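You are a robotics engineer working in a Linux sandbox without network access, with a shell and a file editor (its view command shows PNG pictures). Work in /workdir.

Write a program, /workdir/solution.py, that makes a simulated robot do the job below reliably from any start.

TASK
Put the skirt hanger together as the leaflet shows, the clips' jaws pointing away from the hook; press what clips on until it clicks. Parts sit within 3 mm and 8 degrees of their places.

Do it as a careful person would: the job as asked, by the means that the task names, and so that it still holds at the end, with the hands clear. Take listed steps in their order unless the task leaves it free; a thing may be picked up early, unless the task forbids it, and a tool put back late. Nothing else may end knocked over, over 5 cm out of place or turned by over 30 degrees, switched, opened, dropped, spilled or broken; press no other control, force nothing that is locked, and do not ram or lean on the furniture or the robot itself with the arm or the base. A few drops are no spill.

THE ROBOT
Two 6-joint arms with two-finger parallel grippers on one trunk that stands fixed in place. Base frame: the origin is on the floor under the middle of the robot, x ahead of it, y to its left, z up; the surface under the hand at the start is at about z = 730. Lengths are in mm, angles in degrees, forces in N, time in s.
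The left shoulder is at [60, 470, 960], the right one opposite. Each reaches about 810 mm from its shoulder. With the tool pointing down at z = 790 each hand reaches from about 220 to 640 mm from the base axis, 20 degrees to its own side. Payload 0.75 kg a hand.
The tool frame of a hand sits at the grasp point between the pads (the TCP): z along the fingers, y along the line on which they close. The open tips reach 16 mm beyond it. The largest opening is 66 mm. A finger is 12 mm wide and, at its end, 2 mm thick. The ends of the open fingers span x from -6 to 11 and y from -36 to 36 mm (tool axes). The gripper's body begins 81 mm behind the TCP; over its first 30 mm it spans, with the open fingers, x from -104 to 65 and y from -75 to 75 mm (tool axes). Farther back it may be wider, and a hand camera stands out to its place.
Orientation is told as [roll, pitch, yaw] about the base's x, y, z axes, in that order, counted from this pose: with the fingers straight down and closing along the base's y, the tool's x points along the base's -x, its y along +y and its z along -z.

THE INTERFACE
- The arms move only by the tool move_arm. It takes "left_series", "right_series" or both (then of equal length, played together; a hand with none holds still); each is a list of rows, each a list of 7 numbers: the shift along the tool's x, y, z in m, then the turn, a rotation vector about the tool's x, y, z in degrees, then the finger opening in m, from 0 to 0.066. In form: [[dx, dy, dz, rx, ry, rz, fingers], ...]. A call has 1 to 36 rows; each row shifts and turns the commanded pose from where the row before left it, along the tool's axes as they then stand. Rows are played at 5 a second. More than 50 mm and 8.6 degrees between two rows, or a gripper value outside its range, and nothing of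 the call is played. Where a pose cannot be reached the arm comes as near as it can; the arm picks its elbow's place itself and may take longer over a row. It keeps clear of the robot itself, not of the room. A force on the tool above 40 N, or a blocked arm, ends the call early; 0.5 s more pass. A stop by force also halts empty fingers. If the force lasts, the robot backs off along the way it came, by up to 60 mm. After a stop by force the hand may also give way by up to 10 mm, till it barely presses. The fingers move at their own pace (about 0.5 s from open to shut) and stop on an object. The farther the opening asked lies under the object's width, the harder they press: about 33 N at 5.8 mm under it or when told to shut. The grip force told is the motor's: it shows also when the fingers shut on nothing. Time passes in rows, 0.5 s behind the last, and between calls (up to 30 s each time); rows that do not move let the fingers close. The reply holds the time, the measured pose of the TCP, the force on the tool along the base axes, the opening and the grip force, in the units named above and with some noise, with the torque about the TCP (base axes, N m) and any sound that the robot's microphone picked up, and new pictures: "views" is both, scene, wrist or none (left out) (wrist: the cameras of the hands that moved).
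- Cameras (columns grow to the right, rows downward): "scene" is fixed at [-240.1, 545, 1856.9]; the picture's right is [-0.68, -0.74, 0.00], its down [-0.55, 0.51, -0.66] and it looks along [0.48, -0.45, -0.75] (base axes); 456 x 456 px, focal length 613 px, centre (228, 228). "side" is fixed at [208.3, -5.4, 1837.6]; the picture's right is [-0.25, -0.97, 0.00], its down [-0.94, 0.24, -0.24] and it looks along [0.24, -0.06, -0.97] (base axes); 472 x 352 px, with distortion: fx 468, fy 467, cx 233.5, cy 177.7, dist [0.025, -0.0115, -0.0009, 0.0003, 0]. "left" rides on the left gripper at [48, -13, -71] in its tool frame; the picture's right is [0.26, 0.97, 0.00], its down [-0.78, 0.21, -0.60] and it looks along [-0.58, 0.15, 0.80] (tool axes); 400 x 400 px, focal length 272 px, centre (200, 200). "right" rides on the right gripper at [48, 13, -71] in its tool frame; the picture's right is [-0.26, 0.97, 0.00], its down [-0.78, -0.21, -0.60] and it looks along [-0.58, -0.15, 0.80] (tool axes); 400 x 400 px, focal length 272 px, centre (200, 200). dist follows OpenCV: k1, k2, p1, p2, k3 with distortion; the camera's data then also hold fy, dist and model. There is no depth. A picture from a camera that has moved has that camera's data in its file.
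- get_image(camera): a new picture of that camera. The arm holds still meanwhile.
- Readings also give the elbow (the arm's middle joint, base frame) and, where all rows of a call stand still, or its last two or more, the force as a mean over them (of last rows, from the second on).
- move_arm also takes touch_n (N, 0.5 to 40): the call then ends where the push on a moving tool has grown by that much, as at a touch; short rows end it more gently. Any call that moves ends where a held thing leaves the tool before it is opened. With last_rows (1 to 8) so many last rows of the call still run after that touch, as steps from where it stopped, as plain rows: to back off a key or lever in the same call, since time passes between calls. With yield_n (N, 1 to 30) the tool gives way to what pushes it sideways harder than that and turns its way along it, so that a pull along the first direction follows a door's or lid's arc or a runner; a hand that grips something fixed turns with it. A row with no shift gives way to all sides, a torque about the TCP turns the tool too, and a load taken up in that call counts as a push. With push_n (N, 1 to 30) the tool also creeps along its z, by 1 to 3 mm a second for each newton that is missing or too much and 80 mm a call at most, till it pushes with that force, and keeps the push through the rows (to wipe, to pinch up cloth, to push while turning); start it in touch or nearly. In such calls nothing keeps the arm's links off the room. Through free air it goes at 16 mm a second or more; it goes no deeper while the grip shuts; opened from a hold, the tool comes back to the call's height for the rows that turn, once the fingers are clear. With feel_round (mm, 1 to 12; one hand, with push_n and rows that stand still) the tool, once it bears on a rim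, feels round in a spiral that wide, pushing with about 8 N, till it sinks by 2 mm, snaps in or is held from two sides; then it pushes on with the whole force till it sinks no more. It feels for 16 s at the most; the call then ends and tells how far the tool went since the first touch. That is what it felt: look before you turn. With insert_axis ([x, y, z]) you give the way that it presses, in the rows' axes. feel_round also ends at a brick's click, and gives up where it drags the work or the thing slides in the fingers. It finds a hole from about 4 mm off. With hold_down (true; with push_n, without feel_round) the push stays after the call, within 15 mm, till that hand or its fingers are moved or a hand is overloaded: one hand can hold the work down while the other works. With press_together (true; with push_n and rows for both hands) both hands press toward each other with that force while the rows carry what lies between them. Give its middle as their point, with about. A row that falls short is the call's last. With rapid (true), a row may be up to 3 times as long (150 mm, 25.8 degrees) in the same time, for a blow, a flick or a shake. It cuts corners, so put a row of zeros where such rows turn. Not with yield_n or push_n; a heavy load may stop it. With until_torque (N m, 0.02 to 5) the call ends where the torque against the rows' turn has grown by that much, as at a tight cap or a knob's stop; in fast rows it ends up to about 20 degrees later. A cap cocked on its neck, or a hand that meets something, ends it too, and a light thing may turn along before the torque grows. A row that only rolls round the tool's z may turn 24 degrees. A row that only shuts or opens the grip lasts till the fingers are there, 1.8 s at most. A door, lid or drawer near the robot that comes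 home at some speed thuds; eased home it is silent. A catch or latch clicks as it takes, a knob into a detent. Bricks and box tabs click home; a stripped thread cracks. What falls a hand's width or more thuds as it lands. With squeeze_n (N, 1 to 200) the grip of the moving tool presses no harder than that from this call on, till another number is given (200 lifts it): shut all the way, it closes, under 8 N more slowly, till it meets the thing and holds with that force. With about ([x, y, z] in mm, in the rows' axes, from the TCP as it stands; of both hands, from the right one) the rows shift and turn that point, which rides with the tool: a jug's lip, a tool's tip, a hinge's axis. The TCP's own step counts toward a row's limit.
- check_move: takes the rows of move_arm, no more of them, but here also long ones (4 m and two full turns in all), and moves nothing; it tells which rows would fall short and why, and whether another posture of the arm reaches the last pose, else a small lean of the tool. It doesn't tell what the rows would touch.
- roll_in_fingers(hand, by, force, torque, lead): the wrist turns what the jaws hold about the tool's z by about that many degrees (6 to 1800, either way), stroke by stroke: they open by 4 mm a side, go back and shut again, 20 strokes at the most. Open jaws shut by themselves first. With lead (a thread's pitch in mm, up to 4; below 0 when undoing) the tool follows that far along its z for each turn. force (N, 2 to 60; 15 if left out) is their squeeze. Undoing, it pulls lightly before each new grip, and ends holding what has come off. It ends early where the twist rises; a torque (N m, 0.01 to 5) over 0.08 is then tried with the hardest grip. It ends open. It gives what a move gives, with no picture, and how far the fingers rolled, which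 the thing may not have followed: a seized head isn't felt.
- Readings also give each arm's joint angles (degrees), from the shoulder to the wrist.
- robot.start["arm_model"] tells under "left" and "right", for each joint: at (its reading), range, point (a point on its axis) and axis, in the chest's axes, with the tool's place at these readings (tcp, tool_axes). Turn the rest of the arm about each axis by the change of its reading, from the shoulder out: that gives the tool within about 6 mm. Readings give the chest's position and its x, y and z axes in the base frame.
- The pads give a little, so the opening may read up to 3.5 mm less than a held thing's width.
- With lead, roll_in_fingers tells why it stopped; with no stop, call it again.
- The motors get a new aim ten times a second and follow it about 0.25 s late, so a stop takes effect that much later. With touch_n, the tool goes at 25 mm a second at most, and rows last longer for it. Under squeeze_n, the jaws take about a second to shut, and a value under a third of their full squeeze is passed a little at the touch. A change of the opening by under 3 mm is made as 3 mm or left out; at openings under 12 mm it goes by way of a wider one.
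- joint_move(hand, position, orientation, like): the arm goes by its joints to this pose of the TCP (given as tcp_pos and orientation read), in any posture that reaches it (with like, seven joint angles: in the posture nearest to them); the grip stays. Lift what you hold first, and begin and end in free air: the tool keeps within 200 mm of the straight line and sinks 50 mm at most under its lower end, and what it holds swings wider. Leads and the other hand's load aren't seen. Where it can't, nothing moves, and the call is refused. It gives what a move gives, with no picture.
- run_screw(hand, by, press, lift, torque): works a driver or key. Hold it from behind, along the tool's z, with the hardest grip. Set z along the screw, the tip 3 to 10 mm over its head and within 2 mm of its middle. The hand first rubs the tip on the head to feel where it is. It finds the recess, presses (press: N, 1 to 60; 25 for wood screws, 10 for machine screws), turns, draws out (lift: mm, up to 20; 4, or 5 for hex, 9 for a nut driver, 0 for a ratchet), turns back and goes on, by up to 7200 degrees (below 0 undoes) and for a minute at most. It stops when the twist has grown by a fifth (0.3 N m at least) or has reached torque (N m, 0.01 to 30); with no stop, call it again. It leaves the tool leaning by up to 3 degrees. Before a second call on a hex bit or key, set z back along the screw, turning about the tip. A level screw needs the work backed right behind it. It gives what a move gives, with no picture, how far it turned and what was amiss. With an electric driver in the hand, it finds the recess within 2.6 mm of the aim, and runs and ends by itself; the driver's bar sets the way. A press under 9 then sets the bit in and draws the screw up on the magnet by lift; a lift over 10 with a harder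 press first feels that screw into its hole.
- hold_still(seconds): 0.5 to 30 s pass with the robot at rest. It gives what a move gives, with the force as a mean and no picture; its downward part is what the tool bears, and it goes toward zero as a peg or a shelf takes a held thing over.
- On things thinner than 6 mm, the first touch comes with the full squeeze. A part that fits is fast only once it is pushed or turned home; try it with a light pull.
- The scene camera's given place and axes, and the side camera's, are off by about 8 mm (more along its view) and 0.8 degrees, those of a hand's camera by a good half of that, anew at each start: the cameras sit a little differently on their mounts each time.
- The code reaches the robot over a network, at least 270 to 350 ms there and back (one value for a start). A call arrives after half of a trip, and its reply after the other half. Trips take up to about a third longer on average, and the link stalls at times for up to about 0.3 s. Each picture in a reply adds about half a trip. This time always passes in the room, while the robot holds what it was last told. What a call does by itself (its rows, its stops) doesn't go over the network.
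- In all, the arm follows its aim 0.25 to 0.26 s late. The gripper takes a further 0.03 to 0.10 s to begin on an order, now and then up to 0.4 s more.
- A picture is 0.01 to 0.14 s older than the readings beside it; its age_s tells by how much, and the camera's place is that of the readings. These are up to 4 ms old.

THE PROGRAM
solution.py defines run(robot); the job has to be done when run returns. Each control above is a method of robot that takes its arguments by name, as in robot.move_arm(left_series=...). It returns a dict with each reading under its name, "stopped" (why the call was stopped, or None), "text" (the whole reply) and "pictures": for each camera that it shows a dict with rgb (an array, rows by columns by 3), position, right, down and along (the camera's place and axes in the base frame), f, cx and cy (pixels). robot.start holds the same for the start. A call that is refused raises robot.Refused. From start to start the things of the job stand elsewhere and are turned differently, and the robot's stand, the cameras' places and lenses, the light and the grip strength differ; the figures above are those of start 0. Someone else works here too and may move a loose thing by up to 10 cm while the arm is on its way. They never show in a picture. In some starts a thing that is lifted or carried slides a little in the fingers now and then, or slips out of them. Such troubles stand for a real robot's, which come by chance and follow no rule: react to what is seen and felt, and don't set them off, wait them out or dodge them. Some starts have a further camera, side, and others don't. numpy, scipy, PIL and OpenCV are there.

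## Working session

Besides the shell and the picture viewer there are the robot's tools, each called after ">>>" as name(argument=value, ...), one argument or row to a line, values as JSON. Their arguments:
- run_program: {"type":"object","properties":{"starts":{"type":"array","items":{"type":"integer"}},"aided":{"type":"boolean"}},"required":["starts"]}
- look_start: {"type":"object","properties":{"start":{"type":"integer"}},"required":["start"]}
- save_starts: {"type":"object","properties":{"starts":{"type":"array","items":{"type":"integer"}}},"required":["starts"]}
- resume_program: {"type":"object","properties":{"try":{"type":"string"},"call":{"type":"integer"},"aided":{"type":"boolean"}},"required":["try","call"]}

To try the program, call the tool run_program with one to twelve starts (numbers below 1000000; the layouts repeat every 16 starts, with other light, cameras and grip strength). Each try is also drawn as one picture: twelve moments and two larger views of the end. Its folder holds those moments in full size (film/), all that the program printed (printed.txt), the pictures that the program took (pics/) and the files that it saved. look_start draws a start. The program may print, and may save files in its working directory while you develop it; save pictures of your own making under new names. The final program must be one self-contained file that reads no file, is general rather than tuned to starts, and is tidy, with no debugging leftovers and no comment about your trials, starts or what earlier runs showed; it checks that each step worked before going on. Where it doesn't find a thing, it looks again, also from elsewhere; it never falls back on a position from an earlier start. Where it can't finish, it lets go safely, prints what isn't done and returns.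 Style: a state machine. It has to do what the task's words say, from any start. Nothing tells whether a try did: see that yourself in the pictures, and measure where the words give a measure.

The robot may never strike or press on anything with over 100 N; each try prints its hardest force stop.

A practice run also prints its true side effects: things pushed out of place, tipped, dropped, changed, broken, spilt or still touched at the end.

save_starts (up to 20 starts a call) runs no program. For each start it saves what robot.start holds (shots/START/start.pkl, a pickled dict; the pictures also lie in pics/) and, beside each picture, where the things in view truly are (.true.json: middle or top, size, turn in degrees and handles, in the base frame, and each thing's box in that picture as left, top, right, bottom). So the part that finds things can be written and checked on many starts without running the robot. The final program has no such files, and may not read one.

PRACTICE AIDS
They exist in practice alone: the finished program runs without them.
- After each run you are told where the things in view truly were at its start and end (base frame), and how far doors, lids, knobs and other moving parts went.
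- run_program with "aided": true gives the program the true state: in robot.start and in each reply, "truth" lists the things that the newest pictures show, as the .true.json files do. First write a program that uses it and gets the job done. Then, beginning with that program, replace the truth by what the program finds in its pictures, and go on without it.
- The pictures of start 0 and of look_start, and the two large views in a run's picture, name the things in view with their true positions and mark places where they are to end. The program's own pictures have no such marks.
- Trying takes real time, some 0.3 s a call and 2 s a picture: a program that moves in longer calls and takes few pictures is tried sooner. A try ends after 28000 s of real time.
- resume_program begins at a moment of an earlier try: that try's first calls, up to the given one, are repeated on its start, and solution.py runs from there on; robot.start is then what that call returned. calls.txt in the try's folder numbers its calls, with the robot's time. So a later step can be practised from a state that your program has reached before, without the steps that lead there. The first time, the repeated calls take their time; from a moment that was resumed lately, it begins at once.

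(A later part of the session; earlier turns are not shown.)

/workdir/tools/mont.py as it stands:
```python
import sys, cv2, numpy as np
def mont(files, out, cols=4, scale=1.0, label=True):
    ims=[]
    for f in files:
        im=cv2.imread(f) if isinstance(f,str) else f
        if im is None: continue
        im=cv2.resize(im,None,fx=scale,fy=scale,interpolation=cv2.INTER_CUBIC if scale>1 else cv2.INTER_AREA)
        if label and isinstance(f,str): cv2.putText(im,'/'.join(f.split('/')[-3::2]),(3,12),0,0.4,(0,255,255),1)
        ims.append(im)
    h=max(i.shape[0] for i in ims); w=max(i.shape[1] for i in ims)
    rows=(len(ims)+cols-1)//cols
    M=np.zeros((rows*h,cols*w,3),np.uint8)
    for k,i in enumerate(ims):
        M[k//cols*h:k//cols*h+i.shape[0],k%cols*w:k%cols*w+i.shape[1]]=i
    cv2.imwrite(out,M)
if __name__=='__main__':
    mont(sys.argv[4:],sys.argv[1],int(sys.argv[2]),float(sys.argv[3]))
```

```bash
cd /workdir; python3 tools/mont.py v/a.png 4 0.9 $(for i in $(seq 0 15); do echo shots/$i/pics/000_side.png; done); python3 - <<'E'
import json,glob,pickle
import numpy as np
for s in range(16):
    d=pickle.load(open(f'/workdir/shots/{s}/start.pkl','rb'))
    print(s,d['left_tcp_pos'],d['left_orientation'],d['right_tcp_pos'],d['right_orientation'],d['chest position'],d['arm_model']['left']['point'][1],d['arm_model']['right']['point'][1])
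    for c,p in d['pictures'].items():
        print('    ',c,p['rgb'].shape,{k:v for k,v in p.items() if k in('position','f','cx','cy','fy','dist','model')})
E
```

```text
0 [352.4, 8.9, 960.3] [1.2, 0.7, -0.2] [355.7, -310.5, 1042.6] [-0.6, 0.9, 0.2] [-0.2, -0.0, 960.0] [60.0, 470.0, 0.0] [60.0, -470.0, 0.0]
     scene (456, 456, 3) {'position': array([-240.1,  545. , 1856.9]), 'f': 613.0, 'cx': 228.0, 'cy': 228.0}
     right (400, 400, 3) {'position': array([ 308.8, -297.3, 1114.1]), 'f': 272.0, 'cx': 200.0, 'cy': 200.0}
     left (400, 400, 3) {'position': array([ 304.9,   -4.8, 1030.7]), 'f': 272.0, 'cx': 200.0, 'cy': 200.0}
     side (352, 472, 3) {'position': array([ 208.3,   -5.4, 1837.6]), 'f': 468.0, 'cx': 233.5, 'cy': 177.7, 'fy': 467.0, 'dist': array([ 0.025 , -0.0115, -0.0009,  0.0003,  0.    ]), 'model': 'radial'}
1 [352.1, 12.9, 977.1] [1.3, 0.8, -0.3] [418.6, -396.8, 1013.5] [-0.2, 1.1, 0.1] [0.1, -0.1, 960.0] [60.0, 470.0, 0.0] [60.0, -470.0, 0.0]
     scene (456, 456, 3) {'position': array([ 666.3,  590.6, 1504.5]), 'f': 463.1, 'cx': 228.0, 'cy': 228.0}
     right (400, 400, 3) {'position': array([ 371.8, -383.9, 1085.4]), 'f': 272.0, 'cx': 200.0, 'cy': 200.0}
     left (400, 400, 3) {'position': array([ 3.052e+02, -7.000e-01,  1.048e+03]), 'f': 272.0, 'cx': 200.0, 'cy': 200.0}
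     side (352, 472, 3) {'position': array([ 129.5,    9.7, 1785.5]), 'f': 450.8, 'cx': 233.5, 'cy': 177.7, 'fy': 449.8, 'dist': array([ 0.025 , -0.0115, -0.0009,  0.0003,  0.    ]), 'model': 'radial'}
2 [354.4, 6.1, 995.4] [1.7, 1.2, -0.2] [362.5, -343.9, 1008.5] [-0.5, 1.0, 0.1] [-0.0, 0.1, 960.1] [60.0, 470.0, 0.0] [60.0, -470.0, 0.0]
     scene (456, 456, 3) {'position': array([ 845. ,  618.2, 1403.3]), 'f': 470.1, 'cx': 228.0, 'cy': 228.0}
     right (400, 400, 3) {'position': array([ 315.7, -331. , 1080.3]), 'f': 272.0, 'cx': 200.0, 'cy': 200.0}
     left (400, 400, 3) {'position': array([ 307.6,   -8.4, 1066.4]), 'f': 272.0, 'cx': 200.0, 'cy': 200.0}
     side (352, 472, 3) {'position': array([  26.9,  479.8, 1583.1]), 'f': 379.3, 'cx': 233.5, 'cy': 177.7, 'fy': 378.4, 'dist': array([ 0.025 , -0.0115, -0.0009,  0.0003,  0.    ]), 'model': 'radial'}
3 [351.9, 28.0, 986.2] [1.2, 0.7, -0.2] [314.4, -276.0, 1062.1] [-0.6, 0.7, 0.1] [-0.2, -0.1, 960.0] [60.0, 470.0, 0.0] [60.0, -470.0, 0.0]
     scene (456, 456, 3) {'position': array([ 644.6,  727.6, 1376.4]), 'f': 500.9, 'cx': 228.0, 'cy': 228.0}
     right (400, 400, 3) {'position': array([ 267.4, -262.8, 1133.5]), 'f': 272.0, 'cx': 200.0, 'cy': 200.0}
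     left (400, 400, 3) {'position': array([ 304.4,   14. , 1056.9]), 'f': 272.0, 'cx': 200.0, 'cy': 200.0}
     side (352, 472, 3) {'position': array([  82.2, 1155.8, 1185.8]), 'f': 468.7, 'cx': 233.5, 'cy': 177.7, 'fy': 467.7, 'dist': array([ 0.025 , -0.0115, -0.0009,  0.0003,  0.    ]), 'model': 'radial'}
4 [287.1, -19.1, 936.0] [1.2, 0.6, -0.3] [340.7, -391.1, 1044.0] [-0.4, 1.0, -0.1] [-0.0, 0.1, 959.9] [60.0, 470.0, 0.0] [60.0, -470.0, 0.0]
     scene (456, 456, 3) {'position': array([-118.3,  570.8, 1888.7]), 'f': 626.4, 'cx': 228.0, 'cy': 228.0}
     right (400, 400, 3) {'position': array([ 294. , -377.7, 1115.7]), 'f': 272.0, 'cx': 200.0, 'cy': 200.0}
     left (400, 400, 3) {'position': array([ 242.3,  -32. , 1003.5]), 'f': 272.0, 'cx': 200.0, 'cy': 200.0}
     side (352, 472, 3) {'position': array([ 199.7,   -8.9, 1816.9]), 'f': 448.5, 'cx': 233.5, 'cy': 177.7, 'fy': 447.5, 'dist': array([ 0.025 , -0.0115, -0.0009,  0.0003,  0.    ]), 'model': 'radial'}
5 [350.5, 38.1, 995.1] [1.2, 0.8, -0.3] [353.3, -382.6, 1007.5] [-0.3, 1.0, 0.1] [-0.0, -0.1, 960.1] [60.0, 470.0, 0.0] [60.0, -470.0, 0.0]
     scene (456, 456, 3) {'position': array([ -90.5,  680.8, 1823.6]), 'f': 626.4, 'cx': 228.0, 'cy': 228.0}
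     right (400, 400, 3) {'position': array([ 306.8, -369.5, 1079.3]), 'f': 272.0, 'cx': 200.0, 'cy': 200.0}
     left (400, 400, 3) {'position': array([ 303.4,   24.8, 1065.9]), 'f': 272.0, 'cx': 200.0, 'cy': 200.0}
     side (352, 472, 3) {'position': array([ 202.6,   63.7, 1813.7]), 'f': 454.7, 'cx': 233.5, 'cy': 177.7, 'fy': 453.7, 'dist': array([ 0.025 , -0.0115, -0.0009,  0.0003,  0.    ]), 'model': 'radial'}
6 [286.9, -12.1, 934.7] [1.4, 0.6, -0.4] [270.0, -425.7, 1056.7] [-0.2, 0.9, 0.0] [-0.0, -0.1, 960.0] [60.0, 470.0, 0.0] [60.0, -470.0, 0.0]
     scene (456, 456, 3) {'position': array([ 601.1,  662.8, 1350.9]), 'f': 459.1, 'cx': 228.0, 'cy': 228.0}
     right (400, 400, 3) {'position': array([ 223.1, -412.6, 1128.5]), 'f': 272.0, 'cx': 200.0, 'cy': 200.0}
     left (400, 400, 3) {'position': array([ 239.9,  -25.6, 1005.4]), 'f': 272.0, 'cx': 200.0, 'cy': 200.0}
     side (352, 472, 3) {'position': array([-222.2, 1001.2, 2019.8]), 'f': 468.7, 'cx': 233.5, 'cy': 177.7, 'fy': 467.7, 'dist': array([ 0.025 , -0.0115, -0.0009,  0.0003,  0.    ]), 'model': 'radial'}
7 [351.8, 17.5, 984.7] [1.2, 0.8, -0.3] [280.4, -357.1, 1012.1] [-0.4, 0.9, 0.1] [0.1, 0.1, 960.0] [60.0, 470.0, 0.0] [60.0, -470.0, 0.0]
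     scene (456, 456, 3) {'position': array([  -9.8,  575.9, 1966.3]), 'f': 626.4, 'cx': 228.0, 'cy': 228.0}
     right (400, 400, 3) {'position': array([ 233.4, -344.1, 1084. ]), 'f': 272.0, 'cx': 200.0, 'cy': 200.0}
     left (400, 400, 3) {'position': array([ 304.9,    3.1, 1055.4]), 'f': 272.0, 'cx': 200.0, 'cy': 200.0}
     side (352, 472, 3) {'position': array([ 526.5,  -81.6, 1863.2]), 'f': 468.7, 'cx': 233.5, 'cy': 177.7, 'fy': 467.7, 'dist': array([ 0.025 , -0.0115, -0.0009,  0.0003,  0.    ]), 'model': 'radial'}
8 [282.7, -47.9, 935.3] [1.3, 0.7, -0.4] [371.4, -449.6, 1022.1] [0.0, 1.0, 0.0] [-0.1, -0.1, 959.9] [60.0, 470.0, 0.0] [60.0, -470.0, 0.0]
     scene (456, 456, 3) {'position': array([ 602.9,  561.9, 1408. ]), 'f': 466.2, 'cx': 228.0, 'cy': 228.0}
     right (400, 400, 3) {'position': array([ 324.8, -436.9, 1094.1]), 'f': 272.0, 'cx': 200.0, 'cy': 200.0}
     left (400, 400, 3) {'position': array([ 235.3,  -61.8, 1006.1]), 'f': 272.0, 'cx': 200.0, 'cy': 200.0}
     side (352, 472, 3) {'position': array([-181.5,  934.5, 2040.5]), 'f': 468.7, 'cx': 233.5, 'cy': 177.7, 'fy': 467.7, 'dist': array([ 0.025 , -0.0115, -0.0009,  0.0003,  0.    ]), 'model': 'radial'}
9 [287.6, 27.8, 1056.7] [1.2, 0.6, -0.2] [408.1, -388.0, 1041.4] [-0.3, 1.1, 0.2] [0.0, 0.1, 960.1] [60.0, 470.0, 0.0] [60.0, -470.0, 0.0]
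     scene (456, 456, 3) {'position': array([ 752. ,  976.6, 1608.4]), 'f': 626.4, 'cx': 228.0, 'cy': 228.0}
     right (400, 400, 3) {'position': array([ 361.3, -375.4, 1113.5]), 'f': 272.0, 'cx': 200.0, 'cy': 200.0}
     left (400, 400, 3) {'position': array([ 240. ,   14. , 1127.4]), 'f': 272.0, 'cx': 200.0, 'cy': 200.0}
     side (352, 472, 3) {'position': array([ 125.4,  110.7, 1808.8]), 'f': 467.2, 'cx': 233.5, 'cy': 177.7, 'fy': 466.2, 'dist': array([ 0.025 , -0.0115, -0.0009,  0.0003,  0.    ]), 'model': 'radial'}
10 [287.8, -6.2, 935.9] [1.3, 0.7, -0.4] [401.0, -342.3, 1039.9] [-0.3, 1.0, 0.2] [0.0, -0.1, 960.1] [60.0, 470.0, 0.0] [60.0, -470.0, 0.0]
     scene (456, 456, 3) {'position': array([ -95.9,  696.9, 1842.2]), 'f': 626.4, 'cx': 228.0, 'cy': 228.0}
     right (400, 400, 3) {'position': array([ 354.2, -329.6, 1111.9]), 'f': 272.0, 'cx': 200.0, 'cy': 200.0}
     left (400, 400, 3) {'position': array([ 240. ,  -20.7, 1006.7]), 'f': 272.0, 'cx': 200.0, 'cy': 200.0}
     side (352, 472, 3) {'position': array([ 577.8,    7.8, 1823.6]), 'f': 421.5, 'cx': 233.5, 'cy': 177.7, 'fy': 420.5, 'dist': array([ 0.025 , -0.0115, -0.0009,  0.0003,  0.    ]), 'model': 'radial'}
11 [352.4, 11.8, 985.9] [1.2, 0.8, -0.3] [347.9, -298.2, 1000.9] [-0.6, 0.9, 0.2] [0.1, -0.1, 960.0] [60.0, 470.0, 0.0] [60.0, -470.0, 0.0]
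     scene (456, 456, 3) {'position': array([ -27.7,  698.8, 1833.6]), 'f': 626.4, 'cx': 228.0, 'cy': 228.0}
     right (400, 400, 3) {'position': array([ 301. , -284.8, 1072.5]), 'f': 272.0, 'cx': 200.0, 'cy': 200.0}
     left (400, 400, 3) {'position': array([ 305.4,   -2.6, 1056.8]), 'f': 272.0, 'cx': 200.0, 'cy': 200.0}
     side (352, 472, 3) {'position': array([ 568.1,  -71.3, 1827.2]), 'f': 441.3, 'cx': 233.5, 'cy': 177.7, 'fy': 440.3, 'dist': array([ 0.025 , -0.0115, -0.0009,  0.0003,  0.    ]), 'model': 'radial'}
12 [287.5, -8.1, 936.3] [1.2, 0.7, -0.3] [365.4, -397.7, 975.3] [-0.3, 1.0, 0.2] [0.0, -0.1, 959.9] [60.0, 470.0, 0.0] [60.0, -470.0, 0.0]
     scene (456, 456, 3) {'position': array([-199. ,  813.4, 2202.4]), 'f': 626.4, 'cx': 228.0, 'cy': 228.0}
     right (400, 400, 3) {'position': array([ 318.5, -385. , 1047.2]), 'f': 272.0, 'cx': 200.0, 'cy': 200.0}
     left (400, 400, 3) {'position': array([ 239.8,  -22.1, 1006.9]), 'f': 272.0, 'cx': 200.0, 'cy': 200.0}
     side (352, 472, 3) {'position': array([ 224. ,   42.2, 1811.4]), 'f': 467.1, 'cx': 233.5, 'cy': 177.7, 'fy': 466.1, 'dist': array([ 0.025 , -0.0115, -0.0009,  0.0003,  0.    ]), 'model': 'radial'}
13 [288.3, 23.7, 1064.3] [1.2, 0.6, -0.3] [351.5, -380.4, 962.5] [-0.3, 0.9, 0.2] [0.0, 0.2, 959.9] [60.0, 470.0, 0.0] [60.0, -470.0, 0.0]
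     scene (456, 456, 3) {'position': array([ 312.7, 1009.7, 1597.5]), 'f': 626.4, 'cx': 228.0, 'cy': 228.0}
     right (400, 400, 3) {'position': array([ 304.3, -367.3, 1034.1]), 'f': 272.0, 'cx': 200.0, 'cy': 200.0}
     left (400, 400, 3) {'position': array([ 241. ,    9.9, 1135.2]), 'f': 272.0, 'cx': 200.0, 'cy': 200.0}
     side (352, 472, 3) {'position': array([ 153.5,   40.5, 1802.2]), 'f': 444.4, 'cx': 233.5, 'cy': 177.7, 'fy': 443.4, 'dist': array([ 0.025 , -0.0115, -0.0009,  0.0003,  0.    ]), 'model': 'radial'}
14 [407.0, 566.1, 924.0] [-0.4, 1.5, 0.1] [294.4, -432.7, 991.9] [-0.2, 0.9, 0.0] [-0.0, 0.2, 960.1] [60.0, 470.0, 0.0] [60.0, -470.0, 0.0]
     scene (456, 456, 3) {'position': array([-918.2, 1346.5, 2227.3]), 'f': 626.4, 'cx': 228.0, 'cy': 228.0}
     right (400, 400, 3) {'position': array([ 247.9, -420. , 1063.6]), 'f': 272.0, 'cx': 200.0, 'cy': 200.0}
     left (400, 400, 3) {'position': array([360.4, 553.6, 995.7]), 'f': 272.0, 'cx': 200.0, 'cy': 200.0}
     side (352, 472, 3) {'position': array([  99.9,  193.9, 1898.6]), 'f': 372.0, 'cx': 233.5, 'cy': 177.7, 'fy': 371.2, 'dist': array([ 0.025 , -0.0115, -0.0009,  0.0003,  0.    ]), 'model': 'radial'}
15 [287.7, -5.0, 935.4] [1.2, 0.6, -0.3] [395.5, -422.6, 972.9] [-0.2, 1.1, 0.1] [-0.2, -0.1, 960.1] [60.0, 470.0, 0.0] [60.0, -470.0, 0.0]
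     scene (456, 456, 3) {'position': array([-154. ,  497.1, 1910.1]), 'f': 619.2, 'cx': 228.0, 'cy': 228.0}
     right (400, 400, 3) {'position': array([ 348.9, -409.9, 1045.1]), 'f': 272.0, 'cx': 200.0, 'cy': 200.0}
     left (400, 400, 3) {'position': array([ 239.9,  -18.4, 1005.9]), 'f': 272.0, 'cx': 200.0, 'cy': 200.0}
     side (352, 472, 3) {'position': array([ 125.2,  -86.9, 1792.3]), 'f': 456.6, 'cx': 233.5, 'cy': 177.7, 'fy': 455.6, 'dist': array([ 0.025 , -0.0115, -0.0009,  0.0003,  0.    ]), 'model': 'radial'}
```

View /workdir/v/a.png

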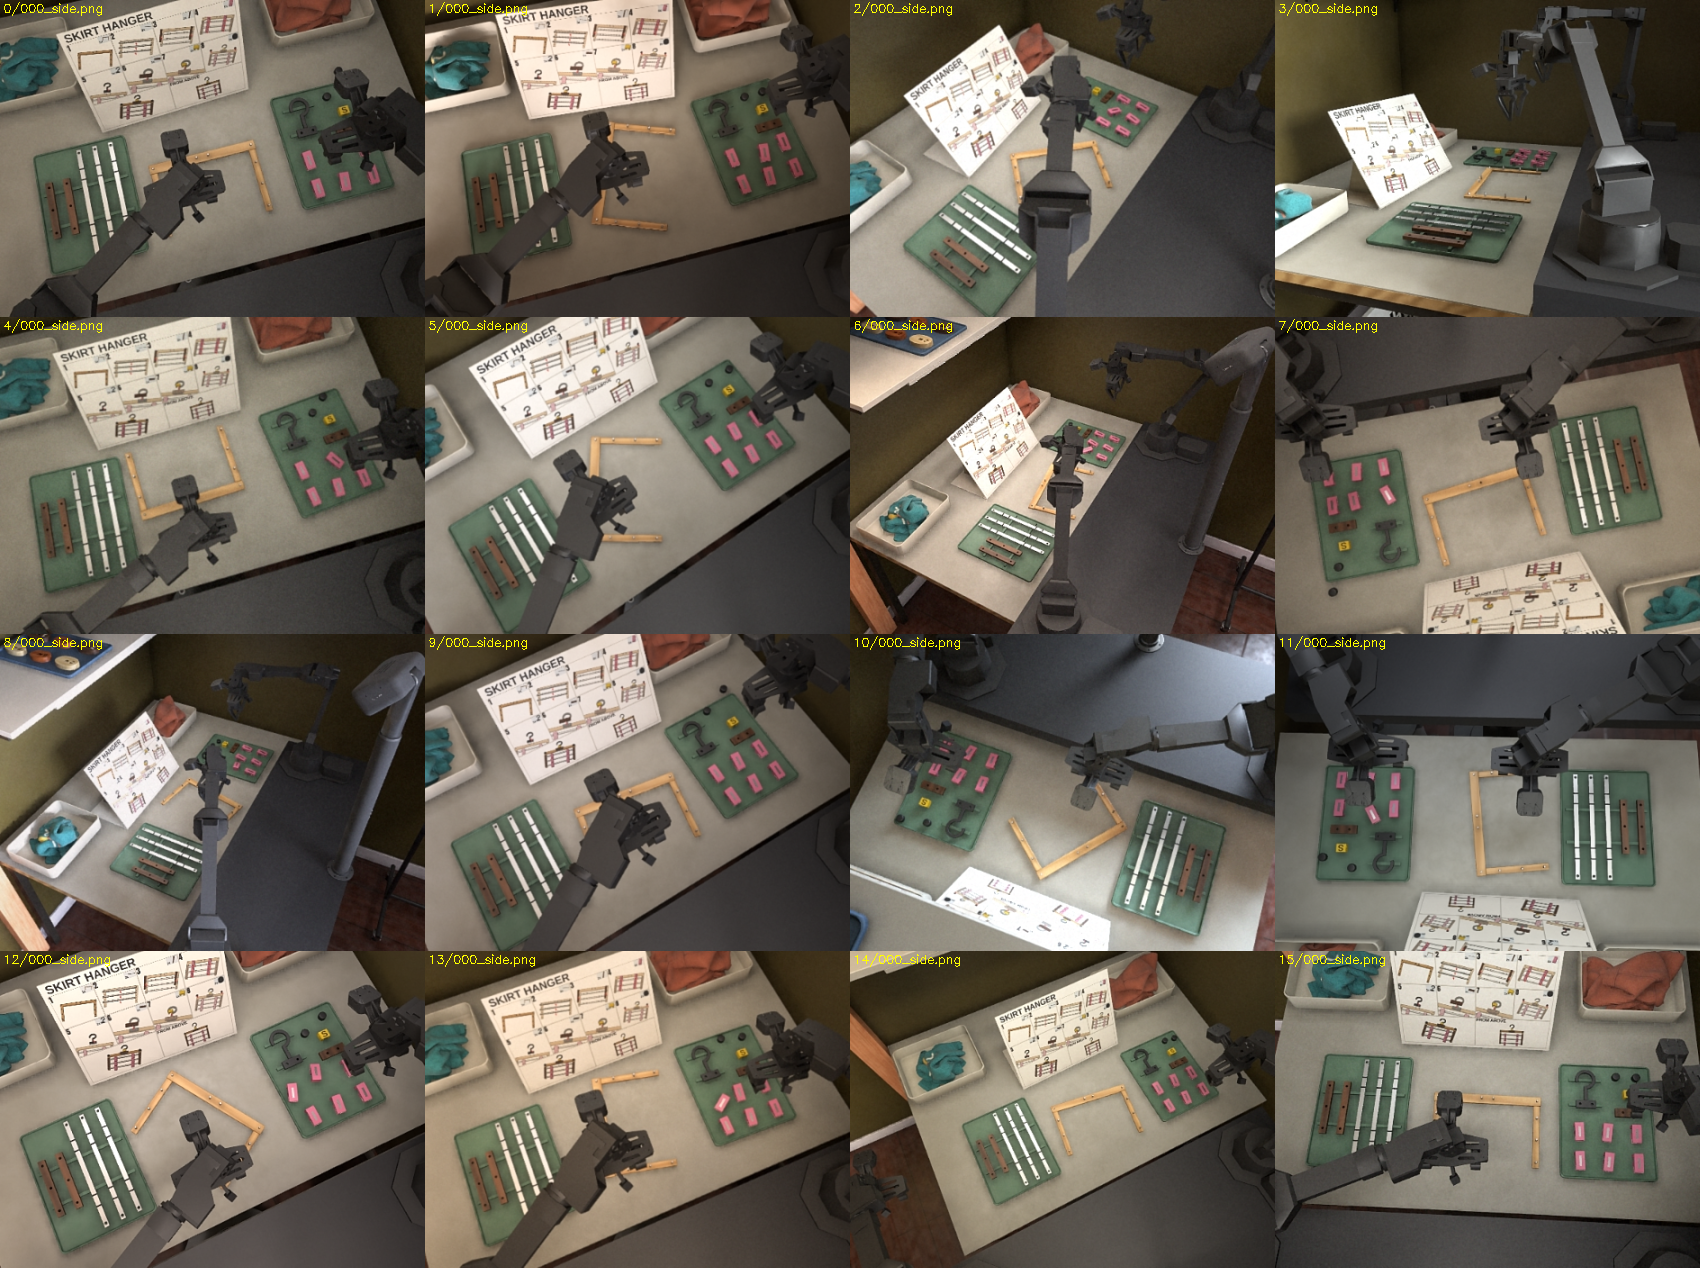

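```bash
cd /workdir; cat runs/002_start3/pics/000_left.json; ls runs runs/*; python3 - <<'E'
import pickle,numpy as np
d=pickle.load(open('/workdir/shots/0/start.pkl','rb'))
def ray(p,u,v):
    r=p['along']+p['right']*(u-p['cx'])/p['f']+p['down']*(v-p['cy'])/p['f']; return p['position'],r/np.linalg.norm(r)
def tri(rs):
    A=sum(np.eye(3)-np.outer(d,d) for o,d in rs); b=sum((np.eye(3)-np.outer(d,d))@o for o,d in rs); return np.linalg.solve(A,b)
P=d['pictures']
for n,(a,b) in dict(bl=((90,256),(113,146)),tl=((25,141),(60,34))).items():
    print(n,tri([ray(P['scene'],*a),ray(P['side'],*b)]))
o,r=ray(P['side'],276,102); print(o+r*(730-o[2])/r[2])
o,r=ray(P['side'],113,146); print(o+r*(730-o[2])/r[2])
E
```

```text
{"position": [304.4, 14.0, 1056.9], "right": [-0.2524, 0.9674, 0.0226], "down": [0.7832, 0.1905, 0.5919], "along": [0.5682, 0.1671, -0.8057], "f": 272.0, "cx": 200.0, "cy": 200.0, "age_s": 0.037}runs:
002_start3

runs/002_start3:
pics
bl [617.53936546 187.46695409 760.88150734]
tl [ 770.30824053  197.02719319 1015.19322786]
[ 643.04219143 -229.26862376  730.        ]
[631.1881949  194.40059748 730.        ]
```

```bash
cd /workdir; cat > tools/base.py <<'E'
import numpy as np, cv2, pickle
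from scipy.spatial.transform import Rotation as Rot
R0=np.diag([-1.,1,-1])
def ori(rpy): return Rot.from_euler('xyz',rpy,degrees=True).as_matrix()@R0
class Arm:
    def __init__(s,robot,name):
        s.robot=robot; s.name=name; s.take(robot.start); s.cp=s.p.copy(); s.cR=s.R.copy(); s.grip=min(0.066,robot.start[name+'_grip_width']/1000)
    def take(s,r):
        s.r=r; s.p=np.array(r[s.name+'_tcp_pos'],float); s.R=ori(r[s.name+'_orientation'])
    def rows(s,p,R,grip,step=40,turn=8):
        rv=Rot.from_matrix(s.cR.T@R).as_rotvec(degrees=True)
        n=int(max(1,np.ceil(np.linalg.norm(p-s.cp)/step),np.ceil(np.linalg.norm(rv)/turn)))
        out=[];Rc=s.cR.copy()
        for i in range(n):
            out.append([*(Rc.T@(p-s.cp)/n/1000),*(rv/n),grip]); Rc=Rc@Rot.from_rotvec(rv/n,degrees=True).as_matrix()
        return [[float(x) for x in r] for r in out]
    def go(s,p,R=None,grip=None,step=40,still=2,**kw):
        p=np.array(p,float); R=s.cR if R is None else R; grip=s.grip if grip is None else grip
        rows=s.rows(p,R,grip,step)+[[0,0,0,0,0,0,grip]]*still
        r=s.robot.move_arm(**{s.name+'_series':rows},**kw)
        s.take(r); s.cp=p;s.cR=R;s.grip=grip
        print(s.name,'cmd',p.round(1),'err',(s.p-p).round(1),'rot',Rot.from_matrix(s.R@R.T).as_rotvec(degrees=True).round(1),'F',r[s.name+'_ft_force'],r['stopped'],'t',r['time'])
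        return r
E
cat tools/base.py > solution.py; cat >> solution.py <<'E'
def run(robot):
    L=Arm(robot,'left'); Rr=Arm(robot,'right')
    log=[]
    n=np.array([-0.88,0,0.47]); up=np.array([0.47,0,0.88])
    for A,ys in ((L,(130,30)),(Rr,(-70,-170))):
        R=ori([0,-26,0])
        cam=np.array([48,-13 if A is L else 13,-71.])
        al=np.array([-0.58,0.15 if A is L else -0.15,0.8])
        for y in ys:
            for s in (240,150,60):
                tgt=np.array([635,y,730])+up*s
                c=tgt-R@al*170
                r=A.go(c-R@cam,R,views='wrist'); log.append(r)
        print(r['text'])
        A.go([350,300 if A is L else -350,1000],R0)
    pickle.dump(log,open('log.pkl','wb'))
E
```

```text
(no output)
```

>>> run_program(
  starts=[0],
  aided=true,
)

```text
start 0: the program ran to its end; ended at 31 s after 14 calls; force stops 0; side effects: none; picture: runs/003_start0/film.png
truly, at the start (base frame, mm): hanger frame middle [410.0, -50.0, 741.0], turned -90.0 degrees; clip bar middle [450.0, 180.0, 748.0], turned 0.0 degrees; clip bar middle [450.0, 223.0, 748.0], turned 0.0 degrees; clip bar middle [450.0, 266.0, 748.0], turned 0.0 degrees; side strip middle [450.0, 310.0, 747.0], turned -90.0 degrees; side strip middle [450.0, 356.0, 747.0], turned -90.0 degrees; skirt clip middle [335.0, -321.0, 745.0], turned -86.0 degrees; skirt clip middle [335.0, -394.0, 745.0], turned -95.0 degrees; skirt clip middle [335.0, -470.0, 745.0], turned -88.0 degrees; skirt clip middle [413.0, -321.0, 745.0], turned -86.0 degrees; skirt clip middle [413.0, -394.0, 745.0], turned -95.0 degrees; skirt clip middle [413.0, -470.0, 745.0], turned -88.0 degrees; hanger hook middle [534.0, -340.0, 746.0], turned -90.0 degrees; head plate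 middle [472.0, -455.0, 739.0], turned -90.0 degrees; size marker middle [523.0, -455.0, 743.0], turned -90.0 degrees; corner cap middle [575.0, -425.0, 742.0], turned 0.0 degrees
truly, at the end (base frame, mm): hanger frame middle [410.0, -50.0, 741.0], turned -90.0 degrees; clip bar middle [450.0, 180.0, 748.0], turned 0.0 degrees; clip bar middle [450.0, 223.0, 748.0], turned 0.0 degrees; clip bar middle [450.0, 266.0, 748.0], turned 0.0 degrees; side strip middle [450.0, 310.0, 747.0], turned -90.0 degrees; side strip middle [450.0, 356.0, 747.0], turned -90.0 degrees; skirt clip middle [335.0, -321.0, 745.0], turned -86.0 degrees; skirt clip middle [335.0, -394.0, 745.0], turned -95.0 degrees; skirt clip middle [335.0, -470.0, 745.0], turned -88.0 degrees; skirt clip middle [413.0, -321.0, 745.0], turned -86.0 degrees; skirt clip middle [413.0, -394.0, 745.0], turned -95.0 degrees; skirt clip middle [413.0, -470.0, 745.0], turned -88.0 degrees; hanger hook middle [534.0, -340.0, 746.0], turned -90.0 degrees; head plate middle [472.0, -455.0, 739.0], turned -90.0 degrees; size marker middle [523.0, -455.0, 743.0], turned -90.0 degrees; corner cap middle [575.0, -425.0, 742.0], turned 0.0 degrees
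5
left_tcp_pos: [305.7, -3.5, 780.5]
left_orientation: [1.5, -9.6, -0.3]
left_ft_force: [3.7, -8.8, -4.0]
left_mean force: [3.86, -8.39, -3.21]
left_moment: [0.07, 0.07, -0.04]
left_grip_width: 65.9
left_grasp_force: 0.1
left_joint angles: [66.1, 47.1, 0.0, 71.5, -10.9, 59.3, 71.3]
left_elbow: [166.1, 231.9, 1121.2]
right_tcp_pos: [355.7, -310.9, 1042.4]
right_orientation: [-0.8, 0.9, 0.2]
right_ft_force: [1.5, 0.0, 0.7]
right_mean force: [1.05, 0.36, 0.22]
right_moment: [0.02, 0.04, 0.02]
right_grip_width: 65.9
right_grasp_force: 0.0
right_joint angles: [28.4, -3.6, 0.0, 97.6, -0.3, 87.2, 28.2]
right_elbow: [96.1, -451.0, 1262.9]
left joints allow a turn about the tool's z of: [240.0, -100.0]
chest position: [-0.2, -0.0, 960.0]
chest axes: [[1.0, 0.0, 0.0], [0.0, 1.0, 0.0], [0.0, 0.0, 1.0]]
left cmd [ 350.  300. 1000.] err [-225.7  -25.4   30.6] rot [ 0.  15.5  0. ] F [0.5, -3.4, 1.0] None t 15.0
right cmd [673.8 -57.5 977.4] err [-103.8  -84.7   17.7] rot [-0.6  9.7 -0.3] F [-6.2, -4.2, -0.8] None t 17.5
right cmd [631.5 -57.5 898.2] err [-113.9  -84.2   16.5] rot [-1.1 10.   0. ] F [9.9, 7.3, 0.0] None t 19.5
right cmd [589.2 -57.5 819. ] err [-126.8  -85.2   26.3] rot [-1.1  9.5 -0. ] F [6.7, 6.1, -1.9] None t 21.5
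right cmd [ 673.8 -157.5  977.4] err [-105.3  -83.3   20.5] rot [-0.2  9.2 -0.3] F [-10.4, -4.2, -2.3] None t 24.0
right cmd [ 631.5 -157.5  898.2] err [-113.3  -84.2   19.8] rot [-0.6  9.8 -0. ] F [9.2, 4.1, -0.2] None t 25.9
right cmd [ 589.2 -157.5  819. ] err [-125.9  -85.5   30.1] rot [-0.6  9.6 -0. ] F [6.5, 3.9, -1.8] None t 27.9
time: 27.9
left_tcp_pos: [124.1, 275.8, 1030.1]
left_orientation: [0.1, 15.6, 0.1]
left_ft_force: [0.2, -1.8, 0.3]
left_mean force: [0.4, -2.63, 0.22]
left_moment: [-0.01, 0.0, 0.06]
left_grip_width: 65.9
left_grasp_force: 0.0
left_joint angles: [58.8, -24.5, 0.0, 121.2, 13.3, 91.6, 58.2]
left_elbow: [24.1, 530.0, 1257.8]
right_tcp_pos: [463.3, -243.0, 849.1]
right_orientation: [-0.6, -16.4, 0.2]
right_ft_force: [6.5, 3.9, -1.8]
right_mean force: [6.41, 3.84, -2.28]
right_moment: [-0.03, 0.1, 0.01]
right_grip_width: 65.9
right_grasp_force: 0.0
right_joint angles: [33.4, 22.7, 0.0, 102.6, -14.1, 42.1, 42.7]
right_elbow: [202.0, -376.1, 1214.2]
right joints allow a turn about the tool's z of: [130.0, -220.0]
chest position: [-0.2, -0.0, 960.0]
chest axes: [[1.0, 0.0, 0.0], [0.0, 1.0, 0.0], [0.0, 0.0, 1.0]]
right cmd [ 350. -350. 1000.] err [-97.9 -80.8  67.8] rot [-0.1  9.2  0. ] F [0.5, 0.8, -3.3] None t 31.0
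```

```bash
cd /workdir; ls runs/003_start0 runs/003_start0/pics; head -12 runs/003_start0/printed.txt; cat runs/003_start0/calls.txt | cut -c1-200; python3 - <<'E'
import pickle
log=pickle.load(open('/workdir/runs/003_start0/log.pkl','rb'))
print(log[0]['text']); print(log[0].keys()); print(log[0]['truth'][:2])
E
python3 tools/mont.py v/a.png 4 1.0 runs/003_start0/pics/0{01,02,03,04,05,06,08,09,10,11,12,13}*.png
```

```text
runs/003_start0:
calls.txt
film
film.png
log.pkl
pics
printed.txt
solution.py

runs/003_start0/pics:
000_left.json
000_left.png
000_right.json
000_right.png
000_scene.json
000_scene.png
000_side.json
000_side.png
001_left.json
001_left.png
002_left.json
002_left.png
003_left.json
003_left.png
005_left.json
005_left.png
006_left.json
006_left.png
007_left.json
007_left.png
010_right.json
010_right.png
012_right.json
012_right.png
013_right.json
013_right.png
014_right.json
014_right.png
016_right.json
016_right.png
017_right.json
017_right.png
left cmd [673.8 117.5 977.4] err [-195.2  -66.2   -5.8] rot [-0.  16.1  0.2] F [-3.1, 3.7, 0.7] None t 1.5
left cmd [631.5 117.5 898.2] err [-213.3  -64.9   -2.3] rot [ 1.  16.7  0.1] F [7.3, -9.1, -0.8] None t 3.6
left cmd [589.2 117.5 819. ] err [-234.3  -62.1   11.9] rot [ 1.3 16.6  0.3] F [5.8, -7.7, -2.7] None t 5.5
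left cmd [673.8  17.5 977.4] err [-247.2  -28.7  -57.3] rot [ 0.1 16.  -0.2] F [-4.0, 3.5, 1.1] None t 7.5
left cmd [631.5  17.5 898.2] err [-263.5  -24.9  -52.6] rot [ 1.2 16.5  0.2] F [5.5, -9.3, -2.0] None t 9.5
left cmd [589.2  17.5 819. ] err [-283.5  -21.   -38.5] rot [ 1.5 16.4  0.2] F [3.7, -8.8, -4.0] None t 11.5
time: 11.5
left_tcp_pos: [305.7, -3.5, 780.5]
left_orientation: [1.5, -9.6, -0.3]
left_ft_force: [3.7, -8.8, -4.0]
left_mean force: [3.86, -8.39, -3.21]
left_moment: [0.07, 0.07, -0.04]
1 1.5 s move_arm
2 3.6 s move_arm
3 5.5 s move_arm
4 7.5 s move_arm
5 9.5 s move_arm
6 11.5 s move_arm
7 15.0 s move_arm
8 17.5 s move_arm
9 19.5 s move_arm
10 21.5 s move_arm
11 24.0 s move_arm
12 25.9 s move_arm
13 27.9 s move_arm
14 31.0 s move_arm
time: 1.5
left_tcp_pos: [478.6, 51.3, 971.6]
left_orientation: [0.0, -9.9, 0.2]
left_ft_force: [-3.1, 3.7, 0.7]
left_moment: [-0.03, 0.06, 0.02]
left_grip_width: 65.9
left_grasp_force: 0.0
left_joint angles: [47.5, 56.4, 0.0, 15.7, -7.4, 101.1, 45.8]
left_elbow: [251.0, 261.9, 1076.1]
left hand out of reach, approached as far as the arm can: row 4 (row 4: the arm is stretched; short by 18.0 mm and 1.0 degrees)
right_tcp_pos: [355.9, -310.9, 1042.5]
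right_orientation: [-0.8, 0.9, 0.2]
right_ft_force: [1.3, 0.1, 1.3]
right_moment: [0.03, 0.05, 0.03]
right_grip_width: 65.9
right_grasp_force: 0.0
right_joint angles: [28.4, -3.6, 0.0, 97.6, -0.2, 87.2, 28.2]
right_elbow: [96.1, -451.0, 1262.9]
left joints allow a turn about the tool's z of: [220.0, -130.0]
chest position: [-0.2, -0.0, 960.0]
chest axes: [[1.0, 0.0, 0.0], [0.0, 1.0, 0.0], [0.0, 0.0, 1.0]]
dict_keys(['stopped', 'text', 'time', 'left_tcp_pos', 'left_orientation', 'left_ft_force', 'left_moment', 'left_grip_width', 'left_grasp_force', 'left_joint angles', 'left_elbow', 'left hand out of reach, approached as far as the arm can', 'right_tcp_pos', 'right_orientation', 'right_ft_force', 'right_moment', 'right_grip_width', 'right_grasp_force', 'right_joint angles', 'right_elbow', "left joints allow a turn about the tool's z of", 'chest position', 'chest axes', 'truth', 'pictures'])
[{'name': 'hanger frame', 'centre': [410.0, -50.0, 741.0], 'size': [292.0, 197.0, 22.0], 'yaw': -90.0, 'tilt': 0, 'foot_top_z': [730.0, 751.0]}, {'name': 'clip bar', 'centre': [450.0, 180.0, 748.0], 'size': [288.0, 12.0, 10.0], 'yaw': 0.0, 'tilt': 0, 'foot_top_z': [743.0, 753.0]}][ WARN:0@0.023] global loadsave.cpp:275 findDecoder imread_('runs/003_start0/pics/004*.png'): can't open/read file: check file path/integrity
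[ WARN:0@0.031] global loadsave.cpp:275 findDecoder imread_('runs/003_start0/pics/008*.png'): can't open/read file: check file path/integrity
[ WARN:0@0.031] global loadsave.cpp:275 findDecoder imread_('runs/003_start0/pics/009*.png'): can't open/read file: check file path/integrity
[ WARN:0@0.035] global loadsave.cpp:275 findDecoder imread_('runs/003_start0/pics/011*.png'): can't open/read file: check file path/integrity
```

View /workdir/v/a.png

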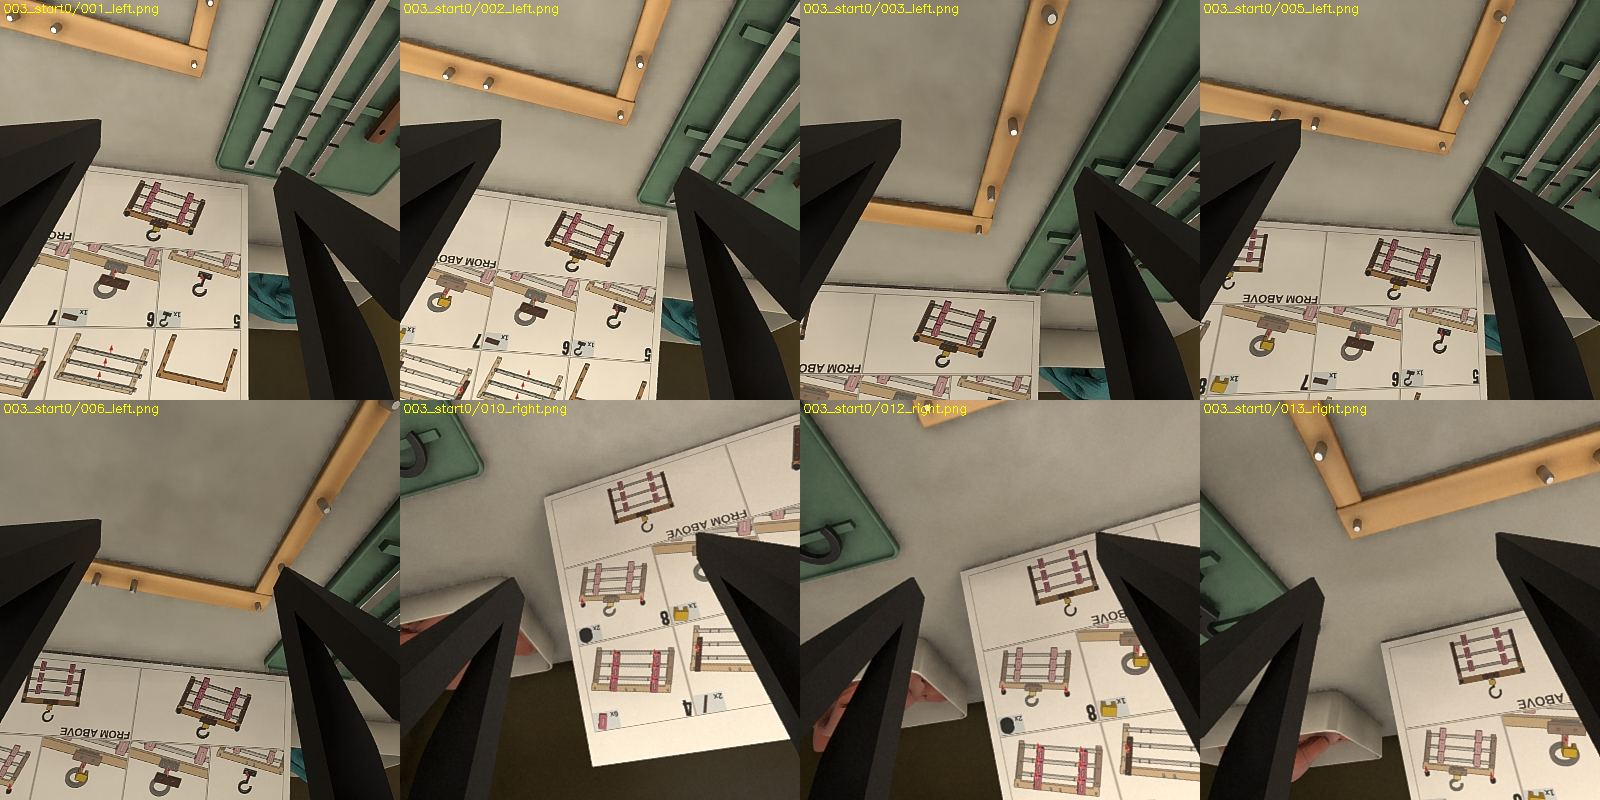

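```bash
cd /workdir; cat > tools/base.py <<'E'
import numpy as np, cv2, pickle
from scipy.spatial.transform import Rotation as Rot
R0=np.diag([-1.,1,-1])
def rv2m(v): return Rot.from_rotvec(v,degrees=True).as_matrix()
def m2rv(R): return Rot.from_matrix(R).as_rotvec(degrees=True)
def ori(rpy): return Rot.from_euler('xyz',rpy,degrees=True).as_matrix()@R0
def rpy(R): return [float(x) for x in Rot.from_matrix(R@R0).as_euler('xyz',degrees=True)]
class Kin:
    def __init__(s,start,name):
        m=start['arm_model'][name]; k=[0,1,3,4,5,6]
        s.at=np.array(m['at'])[k]; s.rng=np.array(m['range'])[k]
        s.pt=np.array(m['point'])[k]+np.array([0,0,960.]); s.ax=np.array(m['axis'])[k]; s.ax/=np.linalg.norm(s.ax,axis=1)[:,None]
        s.tcp=np.array(m['tcp'])+[0,0,960.]; s.R=Rot.from_matrix(np.array(m['tool_axes']).T).as_matrix()
    def fk(s,q):
        R=np.eye(3);t=np.zeros(3);P=[];A=[]
        for i in range(6):
            p=R@s.pt[i]+t;a=R@s.ax[i];P.append(p);A.append(a)
            Q=rv2m(a*(q[i]-s.at[i])); R=Q@R; t=Q@(t-p)+p
        p=R@s.tcp+t; P=np.array(P);A=np.array(A)
        return p,R@s.R,np.vstack([np.cross(A,p-P).T,A.T])
    def ik(s,p,R,q):
        q=np.array(q,float)
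        for i in range(60):
            pp,RR,J=s.fk(q); e=np.r_[p-pp,np.radians(m2rv(R@RR.T))*200]; J=J*np.array([1,1,1,200,200,200])[:,None]
            if np.linalg.norm(e)<0.05: break
            dq=np.degrees(np.linalg.solve(J.T@J+25*np.eye(6),J.T@e)); dq*=min(1,20/np.abs(dq).max())
            q=np.clip(q+dq,s.rng[:,0],s.rng[:,1])
        return q,np.linalg.norm(e)
class Arm:
    def __init__(s,robot,name):
        s.robot=robot; s.name=name; s.take(robot.start); s.cp=s.p.copy(); s.cR=s.R.copy(); s.grip=min(0.066,robot.start[name+'_grip_width']/1000)
    def take(s,r):
        s.r=r; s.p=np.array(r[s.name+'_tcp_pos'],float); s.R=ori(r[s.name+'_orientation']); s.q=np.array(r[s.name+'_joint angles'])[[0,1,3,4,5,6]]
    def rows(s,p,R,grip,step=40,turn=8):
        rv=Rot.from_matrix(s.cR.T@R).as_rotvec(degrees=True)
        n=int(max(1,np.ceil(np.linalg.norm(p-s.cp)/step),np.ceil(np.linalg.norm(rv)/turn)))
        out=[];Rc=s.cR.copy()
        for i in range(n):
            out.append([*(Rc.T@(p-s.cp)/n/1000),*(rv/n),grip]); Rc=Rc@Rot.from_rotvec(rv/n,degrees=True).as_matrix()
        return [[float(x) for x in r] for r in out]
    def say(s):
        r=s.r
        print(s.name,'cmd',s.cp.round(1),'err',(s.p-s.cp).round(1),'rot',m2rv(s.R@s.cR.T).round(1),'F',r[s.name+'_ft_force'],'g',r[s.name+'_grip_width'],r['stopped'],'t',r['time'],[(k,v) for k,v in r.items() if 'reach' in k or 'sound' in k])
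    def go(s,p,R=None,grip=None,step=40,still=2,**kw):
        p=np.array(p,float); R=s.cR if R is None else R; grip=s.grip if grip is None else grip
        rows=s.rows(p,R,grip,step)+[[0,0,0,0,0,0,grip]]*still
        r=s.robot.move_arm(**{s.name+'_series':rows},**kw)
        s.take(r); s.cp=p;s.cR=R;s.grip=grip; s.say()
        return r
    def jump(s,p,R,like=None):
        kw={} if like is None else dict(like=[float(x) for x in np.insert(like,2,0)])
        r=s.robot.joint_move(hand=s.name,position=[float(x) for x in p],orientation=rpy(R),**kw)
        s.take(r); s.cp=np.array(p,float);s.cR=R; s.say()
        return r
E
cat > /tmp/t.py <<'E'
import sys; sys.path.insert(0,'/workdir/tools')
from base import *
d=pickle.load(open('/workdir/shots/0/start.pkl','rb'))
log=pickle.load(open('/workdir/runs/003_start0/log.pkl','rb'))
for n in('left','right'):
    K=Kin(d,n)
    for r in log[::2]:
        q=np.array(r[n+'_joint angles'])[[0,1,3,4,5,6]]; p,R,J=K.fk(q)
        print(n,(p-r[n+'_tcp_pos']).round(1),m2rv(R@ori(r[n+'_orientation']).T).round(2))
up=np.array([0.47,0,0.88])
for n,ys in(('left',(130,30)),('right',(-70,-170))):
    K=Kin(d,n); sg=1 if n=='left' else -1
    cam=np.array([48,-13*sg,-71.]); al=np.array([-0.58,0.15*sg,0.8])
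    R=rv2m([0,0,-12*sg])@rv2m([0,-95,0])@rv2m([0,0,180])@R0
    for y in ys:
        for s in (240,150,60):
            tgt=np.array([635,y,730])+up*s
            c=tgt-R@al*150; p=c-R@cam
            best=sorted([K.ik(p,R,[45,10,80,a,b,c]) for a in(-90,0,90) for b in(-40,40) for c in(-120,120)],key=lambda t:round(t[1]))
            print(n,p.round(),(R@al).round(2),best[0][0].round(),round(best[0][1],1))
E
python3 /tmp/t.py
```

```text
left [-0.3 -0.3  0.3] [-0.04 -0.03  0.01]
left [ 0.4  0.3 -0. ] [0.01 0.01 0.  ]
left [-0.5  0.  -0.6] [ 0.07  0.05 -0.06]
left [ 0.1 -0.1 -0. ] [ 0.03 -0.05 -0.05]
left [ 0.1  0.5 -0. ] [0.11 0.   0.03]
left [ 0.1 -0.1  0.3] [ 0.01  0.   -0.04]
right [-0.3 -0.   0. ] [ 0.06  0.02 -0.04]
right [-0.2 -0.   0.1] [ 0.06  0.02 -0.04]
right [ 0.1 -0.3  0.1] [-0.03 -0.02 -0.03]
right [-0.2  0.  -0. ] [ 0.05  0.04 -0.04]
right [ 0.2  0.1 -0.2] [ 0.04 -0.    0.07]
right [-0.   0.3  0.4] [-0.01 -0.04  0.11]
left [699. 150. 976.] [ 0.8  -0.32 -0.51] [ 32.  49.  71.  32. -40. 153.] 0.0
left [656. 150. 897.] [ 0.8  -0.32 -0.51] [ 35.  53.  81.  28. -54. 160.] 0.0
left [614. 150. 817.] [ 0.8  -0.32 -0.51] [ 38.  61.  86.  28. -66. 165.] 0.0
left [699.  50. 976.] [ 0.8  -0.32 -0.51] [ 40.  63.  43.  56. -35. 127.] 0.0
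left [656.  50. 897.] [ 0.8  -0.32 -0.51] [ 43.  64.  57.  45. -47. 143.] 0.0
left [614.  50. 817.] [ 0.8  -0.32 -0.51] [ 46.  70.  63.  42. -57. 150.] 4.8
right [699. -90. 976.] [ 0.8   0.32 -0.51] [ 37.  56.  57.  44. -38. 140.] 0.0
right [656. -90. 897.] [ 0.8   0.32 -0.51] [ 40.  59.  69.  38. -50. 151.] 0.0
right [614. -90. 817.] [ 0.8   0.32 -0.51] [ 43.  66.  73.  36. -61. 157.] 0.0
right [ 699. -190.  976.] [ 0.8   0.32 -0.51] [ 28.  46.  79.  25. -42. 160.] 0.0
right [ 656. -190.  897.] [ 0.8   0.32 -0.51] [ 31.  51.  88.  23. -56. 165.] 0.0
right [ 614. -190.  817.] [ 0.8   0.32 -0.51] [ 34.  59.  92.  23. -69. 169.] 0.0
```

```bash
cd /workdir; cat tools/base.py > solution.py; cat >> solution.py <<'E'
def run(robot):
    L=Arm(robot,'left'); Rr=Arm(robot,'right')
    log=[]
    up=np.array([0.47,0,0.88])
    for A,ys,sg in ((L,(140,40),1),(Rr,(-70,-170),-1)):
        cam=np.array([48,-13*sg,-71.]); al=np.array([-0.58,0.15*sg,0.8])
        R=rv2m([0,0,-12*sg])@rv2m([0,-90,0])@rv2m([0,0,180])@R0
        A.jump([520,250*sg,1020],R,like=[35,45,70,35,-40,150])
        for y in ys:
            for s in (245,160):
                tgt=np.array([635,y,730])+up*s
                c=tgt-R@al*150
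                r=A.go(c-R@cam,R,views='wrist'); log.append(r)
        A.go([520,250*sg,1020])
        R=rv2m([0,0,-25*sg])@rv2m([0,-25,0])@R0
        A.jump([450,250*sg,950],R,like=[35,20,70,0,60,35])
        tgt=np.array([635,-15+105*sg,730])+up*55
        c=tgt-R@al*150
        r=A.go(c-R@cam,R,views='wrist'); log.append(r)
        A.go([350,350*sg,1000],R0)
    pickle.dump(log,open('log.pkl','wb'))
E
```

```text
(no output)
```

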